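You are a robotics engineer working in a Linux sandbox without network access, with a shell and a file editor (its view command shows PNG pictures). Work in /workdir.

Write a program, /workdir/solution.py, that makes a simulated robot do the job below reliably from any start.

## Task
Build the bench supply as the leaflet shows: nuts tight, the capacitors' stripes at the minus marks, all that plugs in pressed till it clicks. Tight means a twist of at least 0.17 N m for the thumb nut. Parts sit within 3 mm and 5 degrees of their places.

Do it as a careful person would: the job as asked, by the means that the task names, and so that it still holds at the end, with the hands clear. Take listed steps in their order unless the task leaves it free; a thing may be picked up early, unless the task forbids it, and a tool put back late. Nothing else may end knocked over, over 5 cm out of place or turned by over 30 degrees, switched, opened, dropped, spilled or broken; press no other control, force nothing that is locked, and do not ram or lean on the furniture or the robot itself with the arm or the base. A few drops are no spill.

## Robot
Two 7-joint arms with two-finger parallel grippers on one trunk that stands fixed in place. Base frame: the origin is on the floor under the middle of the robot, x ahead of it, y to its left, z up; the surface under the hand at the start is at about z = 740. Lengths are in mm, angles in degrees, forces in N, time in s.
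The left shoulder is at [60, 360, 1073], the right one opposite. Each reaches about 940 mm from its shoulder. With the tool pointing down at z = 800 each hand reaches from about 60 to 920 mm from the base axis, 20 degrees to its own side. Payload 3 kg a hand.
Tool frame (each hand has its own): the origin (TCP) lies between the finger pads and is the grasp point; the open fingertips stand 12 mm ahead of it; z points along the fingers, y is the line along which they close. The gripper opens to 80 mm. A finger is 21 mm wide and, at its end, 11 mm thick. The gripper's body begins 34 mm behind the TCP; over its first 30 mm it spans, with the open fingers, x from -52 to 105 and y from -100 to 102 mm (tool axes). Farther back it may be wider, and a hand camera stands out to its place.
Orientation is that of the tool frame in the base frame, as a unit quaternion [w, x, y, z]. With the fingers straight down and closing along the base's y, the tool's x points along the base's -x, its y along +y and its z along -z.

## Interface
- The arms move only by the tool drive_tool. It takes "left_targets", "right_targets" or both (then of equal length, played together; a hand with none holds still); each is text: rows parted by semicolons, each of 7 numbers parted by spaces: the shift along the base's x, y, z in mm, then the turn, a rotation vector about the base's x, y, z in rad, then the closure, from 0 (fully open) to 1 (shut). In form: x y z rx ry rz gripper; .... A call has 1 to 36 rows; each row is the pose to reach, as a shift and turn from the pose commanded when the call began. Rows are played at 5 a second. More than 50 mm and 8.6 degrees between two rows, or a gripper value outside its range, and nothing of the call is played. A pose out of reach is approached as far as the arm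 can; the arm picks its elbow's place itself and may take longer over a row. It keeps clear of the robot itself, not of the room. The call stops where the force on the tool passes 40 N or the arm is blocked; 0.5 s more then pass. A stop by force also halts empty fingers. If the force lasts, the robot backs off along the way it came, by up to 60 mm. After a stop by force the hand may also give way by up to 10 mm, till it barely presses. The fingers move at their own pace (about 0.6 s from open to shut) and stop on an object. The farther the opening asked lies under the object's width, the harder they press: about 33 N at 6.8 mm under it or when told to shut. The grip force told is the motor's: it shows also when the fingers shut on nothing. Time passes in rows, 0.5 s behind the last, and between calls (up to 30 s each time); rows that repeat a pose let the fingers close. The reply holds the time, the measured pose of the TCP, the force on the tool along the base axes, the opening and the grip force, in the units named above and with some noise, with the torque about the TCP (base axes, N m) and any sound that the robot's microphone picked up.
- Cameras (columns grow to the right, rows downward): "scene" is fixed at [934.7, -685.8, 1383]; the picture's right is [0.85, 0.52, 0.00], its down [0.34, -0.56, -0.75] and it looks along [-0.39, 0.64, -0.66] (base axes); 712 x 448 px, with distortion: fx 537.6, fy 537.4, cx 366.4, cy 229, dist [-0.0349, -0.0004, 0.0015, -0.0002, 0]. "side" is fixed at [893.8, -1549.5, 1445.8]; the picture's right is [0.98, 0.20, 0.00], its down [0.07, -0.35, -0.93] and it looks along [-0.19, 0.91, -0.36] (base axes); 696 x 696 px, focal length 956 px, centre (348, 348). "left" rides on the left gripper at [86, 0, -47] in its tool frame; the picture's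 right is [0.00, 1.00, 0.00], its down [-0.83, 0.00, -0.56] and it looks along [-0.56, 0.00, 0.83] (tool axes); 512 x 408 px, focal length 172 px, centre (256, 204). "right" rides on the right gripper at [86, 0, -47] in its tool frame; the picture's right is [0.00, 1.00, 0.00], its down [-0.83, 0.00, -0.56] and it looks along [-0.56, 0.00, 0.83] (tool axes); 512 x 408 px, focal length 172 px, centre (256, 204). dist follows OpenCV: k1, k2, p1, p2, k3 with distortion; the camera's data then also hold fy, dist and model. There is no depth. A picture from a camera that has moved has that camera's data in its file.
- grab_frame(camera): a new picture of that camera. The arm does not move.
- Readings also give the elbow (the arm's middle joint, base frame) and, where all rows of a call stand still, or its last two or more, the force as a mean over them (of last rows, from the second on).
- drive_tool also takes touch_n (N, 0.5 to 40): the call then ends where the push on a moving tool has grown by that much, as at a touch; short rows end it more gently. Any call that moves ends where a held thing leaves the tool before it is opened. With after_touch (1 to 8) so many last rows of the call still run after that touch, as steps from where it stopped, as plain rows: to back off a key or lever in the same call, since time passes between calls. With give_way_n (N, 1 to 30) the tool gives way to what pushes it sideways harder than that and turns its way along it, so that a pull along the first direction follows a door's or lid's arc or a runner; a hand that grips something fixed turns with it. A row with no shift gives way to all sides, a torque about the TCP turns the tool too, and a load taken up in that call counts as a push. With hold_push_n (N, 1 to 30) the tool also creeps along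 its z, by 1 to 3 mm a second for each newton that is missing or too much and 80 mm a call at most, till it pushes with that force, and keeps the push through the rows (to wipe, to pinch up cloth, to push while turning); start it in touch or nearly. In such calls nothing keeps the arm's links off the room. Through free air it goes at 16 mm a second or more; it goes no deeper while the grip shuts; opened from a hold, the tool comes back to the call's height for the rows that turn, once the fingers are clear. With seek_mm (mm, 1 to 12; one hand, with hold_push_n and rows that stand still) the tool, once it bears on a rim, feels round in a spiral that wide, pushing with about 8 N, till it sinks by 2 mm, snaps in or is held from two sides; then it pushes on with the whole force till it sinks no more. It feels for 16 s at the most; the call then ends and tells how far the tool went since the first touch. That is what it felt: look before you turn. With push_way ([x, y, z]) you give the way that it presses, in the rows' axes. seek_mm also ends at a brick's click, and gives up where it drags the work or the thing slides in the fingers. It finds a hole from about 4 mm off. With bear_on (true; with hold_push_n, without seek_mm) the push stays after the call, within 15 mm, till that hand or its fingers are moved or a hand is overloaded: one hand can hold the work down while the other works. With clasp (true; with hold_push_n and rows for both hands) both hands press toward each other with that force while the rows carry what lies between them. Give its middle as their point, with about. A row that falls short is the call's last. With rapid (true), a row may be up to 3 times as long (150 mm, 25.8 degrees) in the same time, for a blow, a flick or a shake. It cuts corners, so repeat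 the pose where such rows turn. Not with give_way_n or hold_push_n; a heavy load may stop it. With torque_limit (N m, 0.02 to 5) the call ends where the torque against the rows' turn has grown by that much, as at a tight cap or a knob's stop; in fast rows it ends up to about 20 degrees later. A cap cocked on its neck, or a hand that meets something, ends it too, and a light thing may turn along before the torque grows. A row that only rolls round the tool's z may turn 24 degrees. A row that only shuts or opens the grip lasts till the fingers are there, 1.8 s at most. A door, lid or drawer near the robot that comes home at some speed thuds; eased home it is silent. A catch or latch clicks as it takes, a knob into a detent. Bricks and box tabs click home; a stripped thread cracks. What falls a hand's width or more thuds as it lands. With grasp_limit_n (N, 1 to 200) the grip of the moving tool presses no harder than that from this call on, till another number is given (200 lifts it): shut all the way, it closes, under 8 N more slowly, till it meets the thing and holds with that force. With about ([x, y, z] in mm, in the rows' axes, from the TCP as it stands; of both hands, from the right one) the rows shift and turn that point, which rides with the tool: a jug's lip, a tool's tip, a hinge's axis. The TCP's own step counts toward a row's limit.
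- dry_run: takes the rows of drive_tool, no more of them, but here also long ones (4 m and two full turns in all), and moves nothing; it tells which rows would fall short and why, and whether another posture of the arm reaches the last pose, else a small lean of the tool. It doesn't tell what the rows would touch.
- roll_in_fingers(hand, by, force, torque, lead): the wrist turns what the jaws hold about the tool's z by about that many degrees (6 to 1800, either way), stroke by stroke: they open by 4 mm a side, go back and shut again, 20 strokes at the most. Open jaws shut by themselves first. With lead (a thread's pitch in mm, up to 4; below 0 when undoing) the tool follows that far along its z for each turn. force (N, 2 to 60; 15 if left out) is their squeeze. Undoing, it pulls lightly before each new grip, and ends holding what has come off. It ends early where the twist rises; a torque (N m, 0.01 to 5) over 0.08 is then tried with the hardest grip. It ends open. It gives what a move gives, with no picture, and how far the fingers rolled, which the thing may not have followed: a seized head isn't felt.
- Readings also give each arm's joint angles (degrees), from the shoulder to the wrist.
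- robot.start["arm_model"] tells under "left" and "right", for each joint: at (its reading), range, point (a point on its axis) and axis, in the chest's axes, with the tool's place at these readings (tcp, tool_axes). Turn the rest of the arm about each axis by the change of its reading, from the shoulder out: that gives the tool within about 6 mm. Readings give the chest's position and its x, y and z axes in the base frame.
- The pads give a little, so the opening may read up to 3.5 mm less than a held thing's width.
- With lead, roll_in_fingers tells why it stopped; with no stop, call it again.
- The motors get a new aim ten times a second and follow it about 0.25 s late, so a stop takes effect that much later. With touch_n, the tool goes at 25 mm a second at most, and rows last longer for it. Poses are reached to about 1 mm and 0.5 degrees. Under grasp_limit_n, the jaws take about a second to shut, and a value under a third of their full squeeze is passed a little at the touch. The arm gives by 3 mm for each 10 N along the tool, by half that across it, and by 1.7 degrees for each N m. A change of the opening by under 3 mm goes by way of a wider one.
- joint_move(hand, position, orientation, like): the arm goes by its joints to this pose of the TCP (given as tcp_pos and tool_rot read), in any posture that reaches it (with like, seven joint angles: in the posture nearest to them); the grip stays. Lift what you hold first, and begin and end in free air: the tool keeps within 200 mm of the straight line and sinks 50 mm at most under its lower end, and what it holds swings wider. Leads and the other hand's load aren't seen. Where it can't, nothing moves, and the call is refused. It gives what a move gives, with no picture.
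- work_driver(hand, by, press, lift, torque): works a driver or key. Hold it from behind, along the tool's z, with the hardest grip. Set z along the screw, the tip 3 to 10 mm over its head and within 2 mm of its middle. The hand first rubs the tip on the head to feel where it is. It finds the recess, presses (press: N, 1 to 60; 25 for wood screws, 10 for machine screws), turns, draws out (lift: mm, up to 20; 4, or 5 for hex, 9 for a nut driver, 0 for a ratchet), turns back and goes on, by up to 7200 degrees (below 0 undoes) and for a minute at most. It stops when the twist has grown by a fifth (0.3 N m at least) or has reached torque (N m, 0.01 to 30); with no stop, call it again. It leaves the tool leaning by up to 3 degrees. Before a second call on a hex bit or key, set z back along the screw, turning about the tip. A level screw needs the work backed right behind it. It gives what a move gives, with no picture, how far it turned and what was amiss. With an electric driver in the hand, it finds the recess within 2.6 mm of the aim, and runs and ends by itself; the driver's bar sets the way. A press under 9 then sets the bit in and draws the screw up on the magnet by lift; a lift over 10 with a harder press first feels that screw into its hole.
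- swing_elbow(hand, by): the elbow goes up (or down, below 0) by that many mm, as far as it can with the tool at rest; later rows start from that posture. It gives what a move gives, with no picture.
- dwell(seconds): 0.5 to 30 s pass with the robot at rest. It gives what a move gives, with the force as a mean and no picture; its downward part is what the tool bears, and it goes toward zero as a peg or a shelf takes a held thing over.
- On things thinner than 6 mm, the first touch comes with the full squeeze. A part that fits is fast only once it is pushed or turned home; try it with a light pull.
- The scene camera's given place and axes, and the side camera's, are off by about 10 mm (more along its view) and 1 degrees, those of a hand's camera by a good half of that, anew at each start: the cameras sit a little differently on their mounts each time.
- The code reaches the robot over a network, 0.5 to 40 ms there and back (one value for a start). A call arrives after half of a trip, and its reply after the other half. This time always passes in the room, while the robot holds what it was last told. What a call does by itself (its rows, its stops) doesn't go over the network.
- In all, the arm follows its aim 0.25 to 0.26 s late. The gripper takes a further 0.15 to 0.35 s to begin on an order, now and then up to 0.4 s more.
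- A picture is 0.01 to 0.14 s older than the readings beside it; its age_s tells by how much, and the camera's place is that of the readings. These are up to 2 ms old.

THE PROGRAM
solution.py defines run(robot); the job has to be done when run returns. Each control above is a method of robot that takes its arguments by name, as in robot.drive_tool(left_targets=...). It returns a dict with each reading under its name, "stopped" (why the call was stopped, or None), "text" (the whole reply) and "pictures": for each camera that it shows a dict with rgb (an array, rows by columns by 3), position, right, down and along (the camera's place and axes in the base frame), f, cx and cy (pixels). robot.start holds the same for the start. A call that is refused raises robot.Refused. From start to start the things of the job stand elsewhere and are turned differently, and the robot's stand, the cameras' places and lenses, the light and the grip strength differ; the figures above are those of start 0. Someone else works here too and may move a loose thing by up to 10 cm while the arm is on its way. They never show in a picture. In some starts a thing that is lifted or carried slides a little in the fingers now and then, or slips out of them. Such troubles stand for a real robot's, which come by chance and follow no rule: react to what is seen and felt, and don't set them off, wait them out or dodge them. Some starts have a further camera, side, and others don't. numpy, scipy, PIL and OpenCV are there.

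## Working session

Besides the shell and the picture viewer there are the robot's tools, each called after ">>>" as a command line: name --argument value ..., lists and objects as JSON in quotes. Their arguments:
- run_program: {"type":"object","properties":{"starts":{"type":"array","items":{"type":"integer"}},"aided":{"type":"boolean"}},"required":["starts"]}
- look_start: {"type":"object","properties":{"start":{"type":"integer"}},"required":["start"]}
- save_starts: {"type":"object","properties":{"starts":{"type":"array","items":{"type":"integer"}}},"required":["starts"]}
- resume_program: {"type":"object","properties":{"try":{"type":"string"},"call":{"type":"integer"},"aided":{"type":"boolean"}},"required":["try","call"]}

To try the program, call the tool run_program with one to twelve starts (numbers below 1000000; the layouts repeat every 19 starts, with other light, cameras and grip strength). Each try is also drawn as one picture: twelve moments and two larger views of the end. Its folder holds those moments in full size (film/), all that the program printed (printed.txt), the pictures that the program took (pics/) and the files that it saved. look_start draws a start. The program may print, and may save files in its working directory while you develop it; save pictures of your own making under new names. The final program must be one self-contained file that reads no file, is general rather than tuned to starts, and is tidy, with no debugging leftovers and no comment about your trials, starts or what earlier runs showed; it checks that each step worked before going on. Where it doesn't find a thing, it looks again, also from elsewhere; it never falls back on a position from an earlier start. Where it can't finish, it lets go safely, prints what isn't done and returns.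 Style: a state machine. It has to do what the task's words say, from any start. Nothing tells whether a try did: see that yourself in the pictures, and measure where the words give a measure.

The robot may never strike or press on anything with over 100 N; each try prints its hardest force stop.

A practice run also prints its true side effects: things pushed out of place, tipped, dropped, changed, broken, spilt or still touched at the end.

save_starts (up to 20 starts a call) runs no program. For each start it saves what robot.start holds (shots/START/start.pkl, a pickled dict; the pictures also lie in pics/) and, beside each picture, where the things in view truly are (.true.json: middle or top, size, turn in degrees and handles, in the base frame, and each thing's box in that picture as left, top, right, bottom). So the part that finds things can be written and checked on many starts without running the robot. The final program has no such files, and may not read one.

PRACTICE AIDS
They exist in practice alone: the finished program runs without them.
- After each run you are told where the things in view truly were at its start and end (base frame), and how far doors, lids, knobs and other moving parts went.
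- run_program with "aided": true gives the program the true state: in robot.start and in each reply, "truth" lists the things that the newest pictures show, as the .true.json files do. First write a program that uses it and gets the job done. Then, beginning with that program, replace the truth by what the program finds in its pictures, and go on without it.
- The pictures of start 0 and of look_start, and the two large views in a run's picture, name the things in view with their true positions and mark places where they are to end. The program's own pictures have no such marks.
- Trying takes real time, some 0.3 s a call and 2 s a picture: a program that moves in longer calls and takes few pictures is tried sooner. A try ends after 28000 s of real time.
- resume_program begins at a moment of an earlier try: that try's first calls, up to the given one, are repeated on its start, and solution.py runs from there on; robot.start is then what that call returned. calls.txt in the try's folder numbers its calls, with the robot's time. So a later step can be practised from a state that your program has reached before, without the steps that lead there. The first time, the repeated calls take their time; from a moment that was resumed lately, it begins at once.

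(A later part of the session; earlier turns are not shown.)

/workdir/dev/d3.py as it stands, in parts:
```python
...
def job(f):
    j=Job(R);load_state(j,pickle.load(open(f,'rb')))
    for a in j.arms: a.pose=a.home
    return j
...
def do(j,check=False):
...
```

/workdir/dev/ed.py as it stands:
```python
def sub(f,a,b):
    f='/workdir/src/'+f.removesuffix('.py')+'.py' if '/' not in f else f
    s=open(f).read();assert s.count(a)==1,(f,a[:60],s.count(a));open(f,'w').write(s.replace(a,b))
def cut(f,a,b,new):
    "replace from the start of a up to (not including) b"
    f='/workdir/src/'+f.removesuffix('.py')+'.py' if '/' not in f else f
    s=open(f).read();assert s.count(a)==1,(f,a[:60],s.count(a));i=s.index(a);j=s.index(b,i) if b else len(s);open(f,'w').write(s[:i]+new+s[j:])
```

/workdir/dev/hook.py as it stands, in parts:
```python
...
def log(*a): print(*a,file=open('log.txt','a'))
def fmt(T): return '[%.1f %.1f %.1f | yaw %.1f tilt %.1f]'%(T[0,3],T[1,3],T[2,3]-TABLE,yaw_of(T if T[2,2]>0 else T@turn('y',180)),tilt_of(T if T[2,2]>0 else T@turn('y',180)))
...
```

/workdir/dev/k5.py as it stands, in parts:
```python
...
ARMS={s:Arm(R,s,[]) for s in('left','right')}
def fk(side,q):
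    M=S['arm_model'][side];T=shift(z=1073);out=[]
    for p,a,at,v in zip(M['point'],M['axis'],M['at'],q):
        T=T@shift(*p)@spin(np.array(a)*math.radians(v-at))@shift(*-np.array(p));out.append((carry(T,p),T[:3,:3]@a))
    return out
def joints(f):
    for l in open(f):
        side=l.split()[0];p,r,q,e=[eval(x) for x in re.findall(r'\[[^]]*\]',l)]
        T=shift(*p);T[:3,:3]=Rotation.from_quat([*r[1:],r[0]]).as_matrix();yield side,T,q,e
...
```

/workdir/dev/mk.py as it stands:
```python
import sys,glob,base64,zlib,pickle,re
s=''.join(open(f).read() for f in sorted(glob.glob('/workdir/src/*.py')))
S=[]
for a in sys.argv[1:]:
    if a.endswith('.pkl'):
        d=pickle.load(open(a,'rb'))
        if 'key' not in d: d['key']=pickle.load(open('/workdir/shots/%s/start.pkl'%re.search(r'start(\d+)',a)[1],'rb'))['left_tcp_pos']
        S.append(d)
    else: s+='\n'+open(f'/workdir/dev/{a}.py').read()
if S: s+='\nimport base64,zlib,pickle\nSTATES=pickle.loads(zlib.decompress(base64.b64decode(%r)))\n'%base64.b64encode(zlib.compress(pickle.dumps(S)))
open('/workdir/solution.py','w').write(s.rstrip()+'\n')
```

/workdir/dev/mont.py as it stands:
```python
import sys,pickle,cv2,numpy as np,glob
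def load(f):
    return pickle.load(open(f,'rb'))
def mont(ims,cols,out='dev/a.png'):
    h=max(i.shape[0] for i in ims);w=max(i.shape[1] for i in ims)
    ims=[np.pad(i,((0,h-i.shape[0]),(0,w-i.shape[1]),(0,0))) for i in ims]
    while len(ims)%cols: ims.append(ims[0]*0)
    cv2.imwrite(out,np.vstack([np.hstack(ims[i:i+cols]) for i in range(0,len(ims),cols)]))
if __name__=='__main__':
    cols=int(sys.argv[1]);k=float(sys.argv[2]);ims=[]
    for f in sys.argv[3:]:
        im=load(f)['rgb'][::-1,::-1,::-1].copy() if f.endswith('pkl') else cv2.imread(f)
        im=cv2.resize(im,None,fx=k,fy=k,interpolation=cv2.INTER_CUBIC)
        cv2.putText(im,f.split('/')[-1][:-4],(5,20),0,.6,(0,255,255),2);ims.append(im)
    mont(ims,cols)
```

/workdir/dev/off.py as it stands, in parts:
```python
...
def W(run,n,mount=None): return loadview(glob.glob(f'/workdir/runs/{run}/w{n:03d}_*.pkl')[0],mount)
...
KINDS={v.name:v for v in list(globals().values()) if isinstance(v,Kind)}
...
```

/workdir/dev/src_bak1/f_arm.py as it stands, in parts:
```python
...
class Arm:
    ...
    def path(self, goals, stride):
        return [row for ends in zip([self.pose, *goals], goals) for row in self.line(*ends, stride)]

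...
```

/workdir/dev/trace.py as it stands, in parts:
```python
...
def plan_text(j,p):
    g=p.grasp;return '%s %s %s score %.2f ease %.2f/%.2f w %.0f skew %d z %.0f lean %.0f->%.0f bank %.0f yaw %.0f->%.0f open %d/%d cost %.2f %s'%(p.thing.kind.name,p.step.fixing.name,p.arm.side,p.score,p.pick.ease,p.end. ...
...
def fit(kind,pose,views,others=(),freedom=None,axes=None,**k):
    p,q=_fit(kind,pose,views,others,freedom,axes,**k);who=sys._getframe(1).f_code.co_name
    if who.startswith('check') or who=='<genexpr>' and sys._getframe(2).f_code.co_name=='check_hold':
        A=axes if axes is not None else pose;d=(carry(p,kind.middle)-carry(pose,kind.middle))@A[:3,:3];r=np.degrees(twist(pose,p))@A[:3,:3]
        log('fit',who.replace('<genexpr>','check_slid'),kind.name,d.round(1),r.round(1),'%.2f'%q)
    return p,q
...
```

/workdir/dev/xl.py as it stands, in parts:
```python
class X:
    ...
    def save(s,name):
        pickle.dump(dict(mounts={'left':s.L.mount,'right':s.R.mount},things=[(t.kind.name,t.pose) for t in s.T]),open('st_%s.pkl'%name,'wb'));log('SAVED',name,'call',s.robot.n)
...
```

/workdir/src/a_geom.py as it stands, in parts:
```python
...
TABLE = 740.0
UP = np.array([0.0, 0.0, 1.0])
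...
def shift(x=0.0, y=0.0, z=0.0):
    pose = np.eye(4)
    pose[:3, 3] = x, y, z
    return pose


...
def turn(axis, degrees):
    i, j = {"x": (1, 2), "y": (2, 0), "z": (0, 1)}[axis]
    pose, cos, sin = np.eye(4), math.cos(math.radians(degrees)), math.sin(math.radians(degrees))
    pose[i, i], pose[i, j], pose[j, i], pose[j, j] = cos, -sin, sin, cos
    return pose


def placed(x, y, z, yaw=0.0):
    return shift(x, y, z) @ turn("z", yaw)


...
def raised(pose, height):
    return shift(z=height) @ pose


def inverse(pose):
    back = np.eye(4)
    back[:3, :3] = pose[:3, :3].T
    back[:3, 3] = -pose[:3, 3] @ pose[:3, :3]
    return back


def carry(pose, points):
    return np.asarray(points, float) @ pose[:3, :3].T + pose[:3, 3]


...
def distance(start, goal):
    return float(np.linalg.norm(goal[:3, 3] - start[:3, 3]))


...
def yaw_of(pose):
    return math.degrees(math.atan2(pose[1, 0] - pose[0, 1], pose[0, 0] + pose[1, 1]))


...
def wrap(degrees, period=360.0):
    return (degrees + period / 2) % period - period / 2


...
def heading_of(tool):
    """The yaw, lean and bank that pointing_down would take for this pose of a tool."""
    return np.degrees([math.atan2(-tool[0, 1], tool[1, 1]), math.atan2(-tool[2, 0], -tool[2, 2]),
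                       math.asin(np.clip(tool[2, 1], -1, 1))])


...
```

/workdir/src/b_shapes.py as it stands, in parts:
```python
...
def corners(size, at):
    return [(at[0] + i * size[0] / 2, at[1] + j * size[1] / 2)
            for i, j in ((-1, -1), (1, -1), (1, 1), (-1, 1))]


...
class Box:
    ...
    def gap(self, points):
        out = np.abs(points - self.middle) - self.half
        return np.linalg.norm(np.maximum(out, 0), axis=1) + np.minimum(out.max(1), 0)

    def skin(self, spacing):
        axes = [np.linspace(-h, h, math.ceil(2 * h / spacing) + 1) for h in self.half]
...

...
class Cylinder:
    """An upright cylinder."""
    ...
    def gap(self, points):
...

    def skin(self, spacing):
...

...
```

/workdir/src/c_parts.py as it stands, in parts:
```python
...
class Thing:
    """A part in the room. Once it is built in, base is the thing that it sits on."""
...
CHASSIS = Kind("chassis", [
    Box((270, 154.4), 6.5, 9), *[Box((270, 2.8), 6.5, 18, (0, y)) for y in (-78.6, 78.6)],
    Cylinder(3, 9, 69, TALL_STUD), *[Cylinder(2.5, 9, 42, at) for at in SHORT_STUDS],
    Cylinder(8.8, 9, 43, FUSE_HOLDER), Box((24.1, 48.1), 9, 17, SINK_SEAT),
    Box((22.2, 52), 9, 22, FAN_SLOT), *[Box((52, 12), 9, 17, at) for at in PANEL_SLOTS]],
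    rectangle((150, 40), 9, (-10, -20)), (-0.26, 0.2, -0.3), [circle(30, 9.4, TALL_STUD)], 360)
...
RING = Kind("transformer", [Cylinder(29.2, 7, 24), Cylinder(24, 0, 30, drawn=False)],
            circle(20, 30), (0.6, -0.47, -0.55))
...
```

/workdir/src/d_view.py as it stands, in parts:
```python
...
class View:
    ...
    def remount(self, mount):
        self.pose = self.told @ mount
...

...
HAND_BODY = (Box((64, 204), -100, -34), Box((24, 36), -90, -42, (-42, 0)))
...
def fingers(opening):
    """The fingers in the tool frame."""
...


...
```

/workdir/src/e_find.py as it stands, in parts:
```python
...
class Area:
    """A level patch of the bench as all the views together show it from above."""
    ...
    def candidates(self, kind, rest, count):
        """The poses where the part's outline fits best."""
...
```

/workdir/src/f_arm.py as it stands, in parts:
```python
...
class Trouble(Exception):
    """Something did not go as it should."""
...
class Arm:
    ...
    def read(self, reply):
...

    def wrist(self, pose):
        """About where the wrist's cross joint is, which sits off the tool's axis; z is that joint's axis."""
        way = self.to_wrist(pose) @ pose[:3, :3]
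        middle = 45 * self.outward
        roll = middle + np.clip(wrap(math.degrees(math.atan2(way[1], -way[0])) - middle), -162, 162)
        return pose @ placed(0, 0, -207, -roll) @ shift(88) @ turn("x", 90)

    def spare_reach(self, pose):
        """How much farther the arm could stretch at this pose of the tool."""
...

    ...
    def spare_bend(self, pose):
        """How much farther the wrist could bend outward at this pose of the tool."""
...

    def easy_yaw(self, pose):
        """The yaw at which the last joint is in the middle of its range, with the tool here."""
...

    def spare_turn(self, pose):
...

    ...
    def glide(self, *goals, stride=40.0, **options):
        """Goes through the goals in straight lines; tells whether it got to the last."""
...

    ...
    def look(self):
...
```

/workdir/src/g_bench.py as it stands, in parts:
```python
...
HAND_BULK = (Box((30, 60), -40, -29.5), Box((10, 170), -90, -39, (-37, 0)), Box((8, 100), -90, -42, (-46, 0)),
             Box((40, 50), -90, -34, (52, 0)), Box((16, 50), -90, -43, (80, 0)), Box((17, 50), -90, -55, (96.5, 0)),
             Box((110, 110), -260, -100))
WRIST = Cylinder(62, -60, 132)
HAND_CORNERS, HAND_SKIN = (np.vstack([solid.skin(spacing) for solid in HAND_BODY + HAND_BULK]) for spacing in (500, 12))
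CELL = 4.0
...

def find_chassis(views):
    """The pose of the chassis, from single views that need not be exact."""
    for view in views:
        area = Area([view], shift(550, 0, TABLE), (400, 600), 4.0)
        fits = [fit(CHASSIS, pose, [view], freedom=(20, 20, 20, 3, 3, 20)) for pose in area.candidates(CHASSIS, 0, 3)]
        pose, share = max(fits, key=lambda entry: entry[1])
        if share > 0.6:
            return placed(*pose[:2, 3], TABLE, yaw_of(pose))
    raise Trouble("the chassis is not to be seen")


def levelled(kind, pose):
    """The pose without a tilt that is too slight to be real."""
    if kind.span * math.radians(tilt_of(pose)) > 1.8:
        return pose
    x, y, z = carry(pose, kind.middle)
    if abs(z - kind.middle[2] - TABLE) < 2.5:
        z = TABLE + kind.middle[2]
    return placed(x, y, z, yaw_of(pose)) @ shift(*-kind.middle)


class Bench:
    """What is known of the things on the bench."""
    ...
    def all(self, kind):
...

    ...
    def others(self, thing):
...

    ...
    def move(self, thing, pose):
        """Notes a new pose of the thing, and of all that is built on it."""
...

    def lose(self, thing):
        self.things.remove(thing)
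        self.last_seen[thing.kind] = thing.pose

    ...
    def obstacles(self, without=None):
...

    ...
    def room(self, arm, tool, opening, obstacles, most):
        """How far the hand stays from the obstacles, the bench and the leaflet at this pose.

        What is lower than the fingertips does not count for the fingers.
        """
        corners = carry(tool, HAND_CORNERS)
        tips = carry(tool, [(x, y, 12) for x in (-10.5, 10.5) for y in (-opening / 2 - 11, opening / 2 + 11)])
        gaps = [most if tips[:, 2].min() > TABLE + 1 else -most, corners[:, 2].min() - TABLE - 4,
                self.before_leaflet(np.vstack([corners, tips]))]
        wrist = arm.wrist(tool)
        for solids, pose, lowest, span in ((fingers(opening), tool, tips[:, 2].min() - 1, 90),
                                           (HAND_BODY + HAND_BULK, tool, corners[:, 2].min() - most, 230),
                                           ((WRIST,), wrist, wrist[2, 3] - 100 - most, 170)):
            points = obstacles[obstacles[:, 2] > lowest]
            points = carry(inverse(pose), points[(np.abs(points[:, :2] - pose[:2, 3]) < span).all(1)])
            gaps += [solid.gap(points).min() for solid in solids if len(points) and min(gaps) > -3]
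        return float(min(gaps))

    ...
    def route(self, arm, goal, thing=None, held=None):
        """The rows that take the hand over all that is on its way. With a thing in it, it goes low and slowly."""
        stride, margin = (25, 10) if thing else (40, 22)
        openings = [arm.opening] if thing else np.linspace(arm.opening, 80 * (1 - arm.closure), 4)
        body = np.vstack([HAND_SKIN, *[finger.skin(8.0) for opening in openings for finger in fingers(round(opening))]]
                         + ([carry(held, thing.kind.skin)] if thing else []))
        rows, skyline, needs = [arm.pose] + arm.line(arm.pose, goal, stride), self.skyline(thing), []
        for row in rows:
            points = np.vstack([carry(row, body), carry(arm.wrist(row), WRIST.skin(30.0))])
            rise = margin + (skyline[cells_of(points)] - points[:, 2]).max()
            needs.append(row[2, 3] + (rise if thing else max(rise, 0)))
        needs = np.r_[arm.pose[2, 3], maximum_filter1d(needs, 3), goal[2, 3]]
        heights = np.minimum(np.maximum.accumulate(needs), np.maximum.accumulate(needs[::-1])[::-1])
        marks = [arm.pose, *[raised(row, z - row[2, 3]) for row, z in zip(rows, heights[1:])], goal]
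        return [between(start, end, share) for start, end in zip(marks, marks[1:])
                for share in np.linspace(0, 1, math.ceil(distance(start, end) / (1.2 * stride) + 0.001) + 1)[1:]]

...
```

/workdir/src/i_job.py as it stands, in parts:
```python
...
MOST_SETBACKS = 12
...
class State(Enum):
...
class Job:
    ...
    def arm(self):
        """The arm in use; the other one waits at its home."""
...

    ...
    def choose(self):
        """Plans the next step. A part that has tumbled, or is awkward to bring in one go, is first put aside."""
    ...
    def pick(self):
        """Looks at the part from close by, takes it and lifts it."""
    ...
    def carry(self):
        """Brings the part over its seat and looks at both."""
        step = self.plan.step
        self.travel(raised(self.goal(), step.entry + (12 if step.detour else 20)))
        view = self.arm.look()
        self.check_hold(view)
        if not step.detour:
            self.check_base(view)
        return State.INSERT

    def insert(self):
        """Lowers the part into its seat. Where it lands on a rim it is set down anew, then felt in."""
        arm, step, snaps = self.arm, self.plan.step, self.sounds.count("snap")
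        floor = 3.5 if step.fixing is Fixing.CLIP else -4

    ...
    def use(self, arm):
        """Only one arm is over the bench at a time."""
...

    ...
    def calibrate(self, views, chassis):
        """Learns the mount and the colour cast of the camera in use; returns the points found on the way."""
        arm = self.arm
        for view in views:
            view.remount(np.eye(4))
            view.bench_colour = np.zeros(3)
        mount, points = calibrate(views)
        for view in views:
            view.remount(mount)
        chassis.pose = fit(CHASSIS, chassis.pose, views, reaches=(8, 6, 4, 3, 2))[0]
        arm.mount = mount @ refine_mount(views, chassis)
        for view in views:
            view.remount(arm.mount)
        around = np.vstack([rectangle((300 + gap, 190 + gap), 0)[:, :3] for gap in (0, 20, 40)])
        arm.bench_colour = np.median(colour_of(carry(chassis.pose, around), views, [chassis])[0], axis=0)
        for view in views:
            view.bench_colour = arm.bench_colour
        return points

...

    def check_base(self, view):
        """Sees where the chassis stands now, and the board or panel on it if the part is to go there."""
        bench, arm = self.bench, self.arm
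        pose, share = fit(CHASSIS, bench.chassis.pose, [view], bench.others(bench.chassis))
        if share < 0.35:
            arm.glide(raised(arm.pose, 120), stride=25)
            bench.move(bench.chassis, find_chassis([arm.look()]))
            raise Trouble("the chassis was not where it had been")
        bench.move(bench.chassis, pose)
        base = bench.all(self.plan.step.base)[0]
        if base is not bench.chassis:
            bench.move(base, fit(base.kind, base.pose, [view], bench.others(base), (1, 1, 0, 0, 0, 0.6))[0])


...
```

```bash
cd /workdir && cat > dev/k7.py <<'E'
exec(open('/workdir/dev/k5.py').read().split("if __name__")[0])
import matplotlib;matplotlib.use('Agg');import matplotlib.pyplot as plt
E
python3 -c "import matplotlib" 2>&1; cat > dev/k7.py <<'E'
exec(open('/workdir/dev/k5.py').read().split("if __name__")[0])
rows=[]
for f in glob.glob('/workdir/runs/02[456]*/joints.txt'):
    last=None
    for side,T,q,e in joints(f):
        if last is not None and distance(last,T)<30: continue
        last=T;a=ARMS[side];F=fk(side,q);w=F[5][0]-a.shoulder;w/=np.linalg.norm(w);el=F[3][0]-a.shoulder
        up=UP-w[2]*w;up/=np.linalg.norm(up);left=np.cross(up,w)
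        yaw,lean,bank=heading_of(T)
        rows.append((a.outward,lean,wrap(yaw-a.easy_yaw(T)),a.spare_reach(T),math.degrees(math.atan2(el@left,el@up)),q[5],T[2,3]-TABLE))
R_=np.array(rows);np.save('/tmp/sw.npy',R_)
for s in(-1,1):
  for name,m in(('vertical',np.abs(R_[:,1])<20),('leaned',np.abs(R_[:,1])>=28)):
    for lo in range(-180,180,40):
        k=m&(R_[:,0]==s)&(R_[:,2]>=lo)&(R_[:,2]<lo+40)
        if k.sum()>2: print(s,name,lo,k.sum(),np.percentile(R_[k,4],[2,25,50,75,98]).round())
E
OMP_NUM_THREADS=1 python3 dev/k7.py
```

```text
Traceback (most recent call last):
  File "<string>", line 1, in <module>
    import matplotlib
ModuleNotFoundError: No module named 'matplotlib'
-1 vertical -180 35 [ 1.  7. 24. 31. 38.]
-1 vertical -140 204 [-23. -13.  -2.  17.  50.]
-1 vertical -100 112 [-29. -16.  -5.  21. 138.]
-1 vertical -60 199 [-42. -11.  -4.  12.  53.]
-1 vertical -20 65 [-32. -13.  -6.   5.  10.]
-1 vertical 20 62 [-47. -16.  -9.   2.  12.]
-1 vertical 60 49 [-43. -22. -15.  -1.  41.]
-1 vertical 100 62 [-38. -28. -18. -11.   1.]
-1 vertical 140 54 [-48. -31. -21. -13.  -3.]
-1 leaned -180 32 [-4. -1.  2.  8. 24.]
-1 leaned -140 6 [ 9. 10. 11. 13. 14.]
-1 leaned -20 15 [-32. -20.   6.  26.  32.]
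-1 leaned 20 3 [-7. 10. 28. 29. 30.]
-1 leaned 60 17 [-17. -15. -11.  -0.  18.]
-1 leaned 100 23 [-30. -24. -13.  -8.   9.]
-1 leaned 140 29 [-65. -42. -37. -28.   0.]
1 vertical -180 22 [-13.  -3.  20.  38.  44.]
1 vertical -140 49 [-31.  18.  30.  39.  47.]
1 vertical -100 122 [-37.  15.  24.  34.  47.]
1 vertical -60 121 [-49.   7.  21.  31.  37.]
1 vertical -20 34 [-45.  22.  25.  31.  35.]
1 vertical 20 156 [-51.   4.   8.  16.  32.]
1 vertical 60 75 [-52.   3.   7.  11.  21.]
1 vertical 100 120 [-55.  -2.   4.  10.  21.]
1 vertical 140 29 [-56.  -7.  -1.   4.   8.]
```

```bash
cd /workdir && cat dev/d3.py; ls dev/st dev/st/last; for s in 20 22 23 24 25 27 28 30; do ls runs/026_start$s/st_* | head -1; done
```

```text
# offline planner over all steps
exec(open('/workdir/dev/off.py').read())
log=lambda *a:None
exec(open('/workdir/dev/trace.py').read())
class R:
    start=pickle.load(open('shots/1/start.pkl','rb'));Refused=KeyError;t=0
    def dry_run(**k): return dict(text='')
def _use(s,a):
    if a is not s.arm: s.arm.pose=s.arm.home;s.arms=s.arms[::-1]
Job.use=_use
def job(f):
    j=Job(R);load_state(j,pickle.load(open(f,'rb')))
    for a in j.arms: a.pose=a.home
    return j
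def short(p): return '%s%s %s%.2f%s%s%s'%(p.step.fixing.name+'-' if p.step.detour else '',p.thing.kind.name[:4],p.arm.side[0],p.score,'/%.0f'%p.pick.stance[4] if abs(p.pick.stance[4])>.1 else '','>%.0f'%p.end.stance[4] if abs(p.end.stance[4]-p.pick.stance[4])>1 else '','w%d'%p.grasp.width if p.thing.kind in(FAN,PANEL) else '')
def do(j,check=False):
    p=j.plan;t=p.thing;b=j.bench;a=p.arm;o=''
    if check:
        a.opening=p.pick.opening;rows=b.route(a,drawn_back(p.approach,45));a.pose=raised(t.pose@p.grasp.pose,8+t.kind.pins);a.opening=p.grasp.width
        rows2=b.route(a,raised(b.seat(p.step)@p.grasp.pose,p.step.entry+20),t,inverse(p.grasp.pose))
        assert all(distance(x,y)<49 and angle(x,y)<8.6 for R_ in(rows,rows2) for x,y in zip(R_,R_[1:]))
        o='[%d %d: %s]'%(len(rows),len(rows2),' '.join('%d'%(carry(r@inverse(p.grasp.pose),t.kind.skin)[:,2].min()-TABLE) for r in rows2))
    t.pose=b.seat(p.step);a.pose=raised(t.pose@p.grasp.pose,40)
    if p.step.fixing is Fixing.REST: t.pose=tipped(t.kind,t.pose,a.pose[:3,1])
    if p.step.fixing is Fixing.RACK: t.pose[2,3]-=t.kind.pins-p.step.entry
    if not p.step.detour: j.tick_off(t)
    return o
if __name__=='__main__':
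  for f in sys.argv[1:]:
    j=job(f);b=j.bench;o=[];t0=time.time()
    while j.todo and len(o)<30:
        st=j.todo[0];t1=time.time()
        try: j.choose()
        except Trouble: o.append('%s NONE'%st.kind.name[:4]);break
        o.append(short(j.plan)+('(%ds)'%(time.time()-t1) if time.time()-t1>8 else '')+do(j,os.environ.get('ROUTE')))
    print(f[7:-4],'%.0fs'%(time.time()-t0),('\n' if os.environ.get('ROUTE') else '; ').join(o),flush=True)
dev/st:
0.pkl
1.pkl
10.pkl
11.pkl
12.pkl
14.pkl
2.pkl
3.pkl
4.pkl
5.pkl
6.pkl
7.pkl
8.pkl
9.pkl
last

dev/st/last:
0.pkl
1.pkl
12.pkl
3.pkl
5.pkl
7.pkl
8.pkl
9.pkl
runs/026_start20/st_039.pkl
runs/026_start22/st_039.pkl
runs/026_start23/st_039.pkl
runs/026_start24/st_039.pkl
runs/026_start25/st_039.pkl
runs/026_start27/st_039.pkl
runs/026_start28/st_039.pkl
runs/026_start30/st_039.pkl
```

```bash
cd /workdir && python3 - <<'E'
import sys;sys.path.insert(0,'dev')
from ed import *
sub('f_arm','''    def wrist(self, pose):
        """About where the wrist's cross joint is, which sits off the tool's axis; z is that joint's axis."""
''','''    def wrist(self, pose, stray=0):
        """About where the wrist's cross joint is, which sits off the tool's axis; z is that joint's axis.

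        As the arm puts its elbow, the joint may stray round the tool's axis by some degrees.
        """
''')
sub('f_arm','''        return pose @ placed(0, 0, -207, -roll) @ shift(88) @ turn("x", 90)''','''        return pose @ placed(0, 0, -207, stray - roll) @ shift(88) @ turn("x", -90)''')
sub('g_bench','''WRIST = Cylinder(62, -60, 132)
''','''WRIST, STRAYS = Cylinder(58, -58, 132), (-33, 0, 33)
''')
sub('g_bench','''        wrist = arm.wrist(tool)
        for solids, pose, lowest, span in ((fingers(opening), tool, tips[:, 2].min() - 1, 90),
                                           (HAND_BODY + HAND_BULK, tool, corners[:, 2].min() - most, 230),
                                           ((WRIST,), wrist, wrist[2, 3] - 100 - most, 170)):
''','''        wrists = [arm.wrist(tool, stray) for stray in STRAYS]
        for solids, pose, lowest, span in ((fingers(opening), tool, tips[:, 2].min() - 1, 90),
                                           (HAND_BODY + HAND_BULK, tool, corners[:, 2].min() - most, 230),
                                           *[((WRIST,), wrist, wrist[2, 3] - 145 - most, 170) for wrist in wrists]):
''')
sub('g_bench','''            points = np.vstack([carry(row, body), carry(arm.wrist(row), WRIST.skin(30.0))])
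''','''            points = np.vstack([carry(row, body)] + [carry(arm.wrist(row, stray), WRIST.skin(30.0)) for stray in STRAYS])
''')
E
export OMP_NUM_THREADS=1; (python3 dev/d3.py dev/st/{0,1,2,3,4,5,6}.pkl > /tmp/a.txt &  python3 dev/d3.py dev/st/{7,8,9,10,11,12,14}.pkl > /tmp/b.txt; wait); cat /tmp/a.txt /tmp/b.txt | sed 's/spac.*thum [lr][0-9.]*; //'
```

```text
0 13s capa r0.93; capa r0.73/-17; rela r0.98; rect r0.98; fuse r0.91/10; heat r0.97; fan r0.58/-17w41; pane r0.91w43; mete r0.86/17; red  r0.65/-17; blue r0.14/-31
1 13s capa r0.93; capa r0.72/-17; rela r0.98; rect r0.98; fuse r0.91/10; heat r0.97; REST-fan r-0.01/-38w12; fan r0.95w41; pane r0.85/-10w43; mete r0.63/-24; red  r0.85/-17; blue r-0.12/-31
2 13s capa r0.93; capa r0.74/-17; rela r0.98; rect r0.98; fuse r0.91/10; heat r0.97; REST-fan r0.18/17w12; fan r0.96w41; pane r0.97w56; mete r0.65/17; red  r0.92/10; blue r-0.01/-31
3 12s capa r0.93; capa r0.71/17; rela r0.98; rect r0.98; fuse r0.91/10; heat r0.97; fan r0.86/-10w41; pane r0.97w56; mete r0.80/17; red  r0.79/-24; blue r-0.24/-31
4 10s capa r0.93; capa r0.72/-17; rela r0.98; rect r0.98; fuse r0.91/10; heat r0.97; fan r0.92/10w41; pane r0.84/10w43; mete r0.69/17; red  r0.89/-10; blue r0.83/-24
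5 10s capa r0.93; capa r0.73/-17; rela r0.98; rect r0.98; fuse r0.91/10; heat r0.97; REST-fan r0.35/-38w41; fan r0.97w41; pane r0.84/10w43; mete r0.61/24; red  r0.74/-31; blue r0.92/-10
6 14s capa r0.93; capa r0.71/-17; rela r0.98; rect r0.98; fuse r0.91/10; heat r0.97; fan r0.57/-17w41; pane r0.97w56; mete r0.93/10; red  r0.77/-24; blue r0.74/-17
7 9s capa r0.93; capa r0.72/-17; rela r0.98; rect r0.98; fuse r0.91/10; heat r0.97; REST-fan r-0.19/-45w12; fan r0.95w41; pane r0.84/10w43; mete r0.88; red  r0.74/-31; blue r0.71/-24
8 8s capa r0.93; capa r0.71/17; rela r0.98; rect r0.97; fuse r0.91/10; heat r0.97; REST-fan r-0.62/-45w12; fan r0.95w41; pane r0.97w56; mete r0.77/10; red  r0.80/-24; blue r0.83/-24
9 10s capa r0.93; capa r0.72/-17; rela r0.98; rect r0.97; fuse r0.91/10; heat r0.97; REST-fan r0.53/24w41; fan r0.98w41; pane r0.93w56; mete r0.92/10; red  r0.85/-17; blue r0.92/-10
10 11s capa r0.93; capa r0.72/-17; rela r0.98; rect r0.98; fuse r0.91/10; heat r0.97; fan r0.59/-17w41; pane r0.91w43; mete r0.61/24; red  r0.82/10; blue r0.79/-24
11 10s capa r0.93; capa r0.72/-17; rela r0.98; rect r0.98; fuse r0.91/10; heat r0.97; REST-fan r0.02/-45w12; fan r0.95w41; pane r0.91/-10w56; mete r0.92/10; red  r0.95; blue r0.49/-24
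12 16s capa r0.93; capa r0.72/-17; rela r0.98; rect r0.97; fuse r0.91/10; heat r0.97; REST-fan r0.07/-45w12; fan r0.94w41; pane r0.90w43; mete r0.91/10; red  r0.85/-17; blue r-0.52/-45
14 10s capa r0.93; capa r0.72/-17; rela r0.98; rect r0.98; fuse r0.91/10; heat r0.97; fan r0.58/-17w41; pane r0.97w56; mete r0.92/10; red  r0.82/-17; blue r0.61/-24
```

```bash
cd /workdir && cat > dev/d4.py <<'E'
exec(open('/workdir/dev/d3.py').read().split("if __name__")[0])
for f in sys.argv[1:]:
    j=job(f);b=j.bench
    while j.todo:
        j.choose();p=j.plan
        if p.score<0.3 and p.thing.kind is not RING:
            a=p.arm;T=p.approach;O=b.obstacles(p.thing)
            print(f[7:-4],plan_text(j,p)[:110],'reach %.0f turn %.0f bend %.0f room %.1f'%(a.spare_reach(T),a.spare_turn(T),a.spare_bend(T),b.room(a,T,p.pick.opening,O,30)),[round(WRIST.gap(carry(inverse(a.wrist(T,s)),O)).min()) for s in STRAYS],flush=True)
        do(j)
E
export OMP_NUM_THREADS=1; (python3 dev/d4.py dev/st/{0,1,2,3}.pkl > /tmp/a.txt &  python3 dev/d4.py dev/st/{7,8,11,12}.pkl > /tmp/b.txt; wait); cat /tmp/a.txt /tmp/b.txt
```

```text
0 blue knob CLIP right score 0.14 ease 0.53/0.88 w 20 skew 0 z 24 lean -31->-31 bank 0 yaw 200->200 open 32/32 c reach 13 turn 27 bend 46 room 5.3 [5, 27, 22]
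1 fan REST right score -0.01 ease 0.78/1.00 w 12 skew -24 z 43 lean -38->-38 bank 0 yaw 207->120 open 41/24 cost reach 42 turn 8 bend 33 room 10.0 [68, 76, 77]
1 blue knob CLIP right score -0.12 ease 0.20/1.00 w 20 skew 0 z 19 lean -31->-31 bank 0 yaw 209->209 open 32/32  reach 5 turn 16 bend 50 room 5.3 [5, 37, 29]
2 fan REST right score 0.18 ease 0.65/1.00 w 12 skew 0 z 39 lean 17->17 bank 0 yaw 35->0 open 24/24 cost 0.10 [8 reach 18 turn 151 bend 66 room 5.6 [131, 135, 134]
2 blue knob CLIP right score -0.01 ease 0.32/0.84 w 20 skew 0 z 19 lean -31->-31 bank 0 yaw 207->207 open 32/32  reach 8 turn 18 bend 48 room 10.9 [11, 32, 26]
3 blue knob CLIP right score -0.24 ease 0.19/1.00 w 20 skew 0 z 24 lean -31->-31 bank 0 yaw 199->79 open 32/32 c reach 5 turn 27 bend 50 room 4.1 [4, 35, 32]
7 fan REST right score -0.19 ease 0.69/1.00 w 12 skew -24 z 43 lean -45->-45 bank 0 yaw 215->120 open 41/24 cost reach 17 turn 6 bend 31 room 9.0 [35, 34, 46]
8 fan REST right score -0.62 ease 0.32/1.00 w 12 skew -24 z 43 lean -45->-45 bank 0 yaw 218->120 open 41/24 cost reach 8 turn -4 bend 38 room 15.1 [50, 53, 82]
11 fan REST right score 0.02 ease 0.86/1.00 w 12 skew -24 z 43 lean -45->-45 bank 0 yaw 201->120 open 41/24 cost  reach 22 turn 18 bend 27 room 9.0 [29, 41, 38]
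12 fan REST right score 0.07 ease 0.91/1.00 w 12 skew 0 z 43 lean -45->-45 bank 0 yaw 204->90 open 24/24 cost 0.3 reach 23 turn 12 bend 28 room 7.6 [36, 49, 47]
12 blue knob CLIP right score -0.52 ease 0.01/0.94 w 20 skew 0 z 24 lean -45->-45 bank 0 yaw 222->82 open 32/32 c reach 0 turn -3 bend 42 room 11.4 [14, 28, 43]
```

```bash
cd /workdir && head -50 runs/026_start20/log.txt | cut -c1-150 | head -12; cat > dev/c1.py <<'E'
exec(open('/workdir/dev/off.py').read())
run='026_start20'
V=[W(run,n) for n in range(1,19)]
for name,vs in(('right',V[:9]),('left',V[9:])):
    for v in vs: v.remount(np.eye(4))
    m,pts=calibrate(vs)
    for v in vs: v.remount(m)
    print(name,m[:3,3].round(1))
    for p0 in(placed(587.6,-52.2,TABLE,-41.4),placed(598,-62,TABLE,-41.4)):
        p,q=fit(CHASSIS,p0,vs,reaches=(8,6,4,3,2));print(fmt(p),'%.2f'%q)
        p,q=fit(CHASSIS,p,vs);print('  ',fmt(p),'%.2f'%q, [round(fit(CHASSIS,p,[v])[1],2) for v in vs])
    A=Area(vs,placed(587.6,-52.2,TABLE,-41.4),(200,160),2.0)
    t=time.time();print([fmt(p) for p in A.candidates(CHASSIS,0,3)],time.time()-t)
E
OMP_NUM_THREADS=1 python3 dev/c1.py; ls runs/026_start20/pics | head
```

```text
>> survey spacer
   #1 t=2 drive r n=8 last=[-120.6, -132.9, -19.1]  -> 349.9 -397.8 306.3 F[0.4, -0.8, 0.1] M[0.0, 0.0, -0.01] op 80.2 g 0 
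   #2 t=5 drive l n=10 last=[-176.5, 180.3, 57.1]  -> 350.4 398.9 309.5 F[-0.3, 0.5, 0.6] M[-0.03, 0.0, 0.01] op 79.7 g 0 
   #3 t=11 drive r n=17 last=[484.0, 207.0, -163.3]  -> 832.1 -195.1 145.6 F[0.2, 0.5, 0.5] M[-0.01, 0.0, 0.0] op 80.2 g 0 
   look w001_right
   #5 t=12 drive r n=9 last=[56.8, 75.3, 23.0]  -> 854.6 -166.6 154.0 F[0.2, -1.1, 0.7] M[0.04, 0.0, 0.02] op 80.2 g 0 
   look w002_right
   #7 t=16 drive r n=13 last=[-90.8, -34.9, 49.0]  -> 763.3 -199.6 205.8 F[-0.4, 1.4, 0.2] M[0.0, 0.02, 0.03] op 80.2 g 0 
   look w003_right
   #9 t=17 drive r n=7 last=[-69.5, -113.3, -82.8]  -> 692.8 -311.7 122.7 F[0.1, -0.4, -0.4] M[-0.01, 0.0, -0.01] op 80.2 g 0 
   look w004_right
   #11 t=20 drive r n=8 last=[39.9, 166.0, 81.0]  -> 733.8 -145.4 203.5 F[-0.1, 0.3, -0.3] M[0.01, -0.01, -0.04] op 80.2 g 0 
right [ 1.2  2.  15.9]
[588.3 -53.1 0.0 | yaw -41.4 tilt 0.0] 0.40
   [588.0 -52.8 0.0 | yaw -41.5 tilt 0.0] 0.42 [0.0, 0.0, 0.48, 0.35, 0.41, 0.36, 0.43, 0.45, 0.44]
[598.2 -61.8 0.0 | yaw -41.4 tilt 0.0] 0.82
   [598.2 -61.8 0.0 | yaw -41.4 tilt 0.0] 0.85 [0.0, 0.0, 0.9, 0.84, 0.92, 0.83, 0.82, 0.89, 0.8]
['[598.1 -61.5 0.0 | yaw -41.4 tilt 0.0]', '[580.1 -45.6 0.0 | yaw -41.4 tilt 0.0]', '[565.1 -32.4 0.0 | yaw -41.4 tilt 0.0]'] 4.05771279335022
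left [-3.8 -1.  -5.1]
[586.8 -51.2 0.0 | yaw -41.2 tilt 0.0] 0.35
   [586.6 -51.1 0.0 | yaw -41.2 tilt 0.0] 0.39 [0.46, 0.37, 0.32, 0.36, 0.34, 0.34, 0.52, 0.4, 0.4]
[598.3 -61.0 0.0 | yaw -41.4 tilt 0.0] 0.76
   [598.3 -61.0 0.0 | yaw -41.4 tilt 0.0] 0.79 [0.87, 0.84, 0.9, 0.75, 0.84, 0.76, 0.8, 0.84, 0.82]
['[598.1 -61.5 0.0 | yaw -41.4 tilt 0.0]', '[617.4 -75.8 0.0 | yaw -41.4 tilt 0.0]', '[563.2 -25.4 0.0 | yaw -43.6 tilt 0.0]'] 3.557353973388672
000_left.json
000_left.png
000_right.json
000_right.png
000_scene.json
000_scene.png
000_side.json
000_side.png
005_right.json
005_right.png
```

>>> save_starts --starts '[20,21,22,23,24,25,26,27,28,29,30,31,32,33,34,35,36,37,38,39]'

```text
shots/20: start.pkl, pics/000_scene.true.json, pics/000_right.true.json, pics/000_left.true.json, pics/000_side.true.json
shots/21: start.pkl, pics/000_scene.true.json, pics/000_right.true.json, pics/000_left.true.json, pics/000_side.true.json
shots/22: start.pkl, pics/000_scene.true.json, pics/000_right.true.json, pics/000_left.true.json, pics/000_side.true.json
shots/23: start.pkl, pics/000_scene.true.json, pics/000_right.true.json, pics/000_left.true.json, pics/000_side.true.json
shots/24: start.pkl, pics/000_scene.true.json, pics/000_right.true.json, pics/000_left.true.json, pics/000_side.true.json
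shots/25: start.pkl, pics/000_scene.true.json, pics/000_right.true.json, pics/000_left.true.json, pics/000_side.true.json
shots/26: start.pkl, pics/000_scene.true.json, pics/000_right.true.json, pics/000_left.true.json, pics/000_side.true.json
shots/27: start.pkl, pics/000_scene.true.json, pics/000_right.true.json, pics/000_left.true.json, pics/000_side.true.json
shots/28: start.pkl, pics/000_scene.true.json, pics/000_right.true.json, pics/000_left.true.json, pics/000_side.true.json
shots/29: start.pkl, pics/000_scene.true.json, pics/000_right.true.json, pics/000_left.true.json, pics/000_side.true.json
shots/30: start.pkl, pics/000_scene.true.json, pics/000_right.true.json, pics/000_left.true.json, pics/000_side.true.json
shots/31: start.pkl, pics/000_scene.true.json, pics/000_right.true.json, pics/000_left.true.json, pics/000_side.true.json
shots/32: start.pkl, pics/000_scene.true.json, pics/000_right.true.json, pics/000_left.true.json, pics/000_side.true.json
shots/33: start.pkl, pics/000_scene.true.json, pics/000_right.true.json, pics/000_left.true.json, pics/000_side.true.json
shots/34: start.pkl, pics/000_scene.true.json, pics/000_right.true.json, pics/000_left.true.json, pics/000_side.true.json
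shots/35: start.pkl, pics/000_scene.true.json, pics/000_right.true.json, pics/000_left.true.json, pics/000_side.true.json
shots/36: start.pkl, pics/000_scene.true.json, pics/000_right.true.json, pics/000_left.true.json, pics/000_side.true.json
shots/37: start.pkl, pics/000_scene.true.json, pics/000_right.true.json, pics/000_left.true.json, pics/000_side.true.json
shots/38: start.pkl, pics/000_scene.true.json, pics/000_right.true.json, pics/000_left.true.json, pics/000_side.true.json
shots/39: start.pkl, pics/000_scene.true.json, pics/000_right.true.json, pics/000_left.true.json, pics/000_side.true.json
```

```bash
cd /workdir && python3 - <<'E'
import sys;sys.path.insert(0,'dev')
from ed import *
cut('g_bench','def find_chassis(views):','def levelled(','''def best_chassis(area, freedom=None):
    fits = [fit(CHASSIS, pose, area.views, freedom=freedom) for pose in area.candidates(CHASSIS, 0, 3)]
    return max(fits, key=lambda entry: entry[1])


def find_chassis(views):
    """The rough pose of the chassis, from single views that need not be exact."""
    for view in views:
        pose, share = best_chassis(Area([view], shift(550, 0, TABLE), (400, 600), 4.0), (20, 20, 20, 3, 3, 20))
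        if share > 0.6:
            return placed(*pose[:2, 3], TABLE, yaw_of(pose))
    raise Trouble("the chassis is not to be seen")


''')
sub('g_bench','''    def lose(self, thing):
''','''    def follow_chassis(self, view):
        """Notes where the view shows the chassis; if that is not where it was, it is sought round about."""
        chassis = self.chassis
        pose, share = fit(CHASSIS, chassis.pose, [view], self.others(chassis))
        if share < 0.6:
            share += 0.15
            for guess in Area([view], pose, (250, 200), 2.6).candidates(CHASSIS, 0, 4):
                self.move(chassis, guess)
                pose, share = max((pose, share), fit(CHASSIS, guess, [view], self.others(chassis)),
                                  key=lambda entry: entry[1])
        self.move(chassis, pose)

    def lose(self, thing):
''')
sub('i_job','''        chassis.pose = fit(CHASSIS, chassis.pose, views, reaches=(8, 6, 4, 3, 2))[0]
''','''        chassis.pose, share = best_chassis(Area(views, chassis.pose, (190, 140), 2.6))
        if share < 0.5:
            raise Trouble("the chassis is not seen well")
''')
cut('i_job','    def check_base(self, view):','        base = bench.all(self.plan.step.base)[0]','''    def check_base(self, view):
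        """Sees where the chassis stands now, and the board or panel on it if the part is to go there."""
        bench = self.bench
        bench.follow_chassis(view)
''')
sub('i_job','''        if not step.detour:
            self.check_base(view)
        return State.INSERT
''','''        if not step.detour:
            seat = self.bench.seat(step)
            self.check_base(view)
            if distance(seat, self.bench.seat(step)) > 6:
                self.setbacks += 1
                return State.CARRY if self.setbacks < MOST_SETBACKS else State.LET_GO
        return State.INSERT
''')
E
cat > dev/c2.py <<'E'
exec(open('/workdir/dev/off.py').read())
_log=log;log=lambda *a:None
exec(open('/workdir/dev/trace.py').read())
rng=np.random.default_rng(0)
for run in sys.argv[1:]:
    L=open(f'/workdir/runs/{run}/log.txt').read().split('\n');sts=sorted(glob.glob(f'/workdir/runs/{run}/st_*.pkl'));k=0;o=[]
    for i,l in enumerate(L):
        if l.startswith('>> check') and not L[i+1].startswith('!!'): k+=1
        if l.startswith('   look'): n=int(l.split()[1][1:4])
        if l.startswith('fit check_base chassis'):
            S=pickle.load(open(sts[min(k,len(sts)-1)],'rb'));T=[Thing(KINDS[a],p) for a,p,_ in S['things']]
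            for t,(_,_,b) in zip(T,S['things']): t.base=None if b is None else T[b]
            b=Bench(T[0]);b.things=T;v=W(run,n);true=T[0].pose.copy()
            b.follow_chassis(v);d0=distance(true,T[0].pose);true=T[0].pose.copy()
            a=rng.uniform(0,6.3);r=rng.uniform(10,100);b.move(T[0],shift(r*math.cos(a),r*math.sin(a))@true@turn('z',rng.uniform(-15,15)))
            b.follow_chassis(v);o.append('%.0f/%.0f'%(d0,distance(true,T[0].pose)))
    print(run,*o,flush=True)
E
export OMP_NUM_THREADS=1; time (python3 dev/c2.py 026_start{22,23,27} > /tmp/a.txt &  python3 dev/c2.py 026_start{24,28,30} > /tmp/b.txt; wait); cat /tmp/a.txt /tmp/b.txt
```

```text
026_start22 0/0 1/0 0/0 1/84 1/0 0/1 0/0 1/2 1/0 0/0 0/0 0/0 0/1 1/60 0/0 1/32 1/4 1/41 1/1
026_start23 0/0 0/0 0/0 0/0 0/0 0/0 1/0 1/0 0/0 0/0 0/0 0/2 0/0 0/147 1/54 2/198 0/159 0/7 0/0
026_start27 1/0 0/0 1/0 1/33 0/0 0/0 2/0 0/2 0/0 0/0 0/0 1/0 1/2 1/192 0/0 0/0 0/97 1/35 0/0
026_start24 0/0 0/0 0/0 1/87 0/0 0/0 1/0 0/0 0/0 0/0 0/0 0/0 1/0 0/0 0/0 0/0 0/135 0/0 0/6
026_start28 1/0 1/0 0/0 0/94 0/0 0/0 1/0 1/0 1/0 1/0 0/0 0/2 0/0 0/97 1/3 0/139 1/0 0/0 0/2
026_start30 0/0 0/0 0/0 0/32 1/0 1/0 1/0 1/0 1/0 1/0 0/0 1/0 1/0 0/0 0/0 0/0 0/0 1/2 0/55
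real	2m46.798s
user	5m11.499s
sys	0m3.194s
```

```bash
cd /workdir && python3 - <<'E'
import sys;sys.path.insert(0,'dev')
from ed import *
cut('g_bench','    def follow_chassis(self, view):','    def lose(self, thing):','''    def follow_chassis(self, view):
        """Notes where the view shows the chassis, sought round about if need be; tells whether it shows well."""
        chassis = self.chassis
        pose, share = fit(CHASSIS, chassis.pose, [view], self.others(chassis))
        if share < 0.6:
            for guess in Area([view], pose, (250, 200), 2.6).candidates(CHASSIS, 0, 4):
                self.move(chassis, guess)
                guess, better = fit(CHASSIS, guess, [view], self.others(chassis))
                if better > max(share + 0.15, 0.55):
                    pose, share = guess, better
        self.move(chassis, pose)
        return share > 0.48

''')
sub('i_job','''        bench = self.bench
        bench.follow_chassis(view)
''','''        bench, arm = self.bench, self.arm
        if not bench.follow_chassis(view):
            arm.glide(raised(arm.pose, 70), stride=20)
            bench.follow_chassis(arm.look())
''')
E
sed -i "s/who.startswith('check') or/who.startswith(('check','follow')) or/" dev/trace.py
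python3 dev/mk.py hook trace
```

```text
(no output)
```

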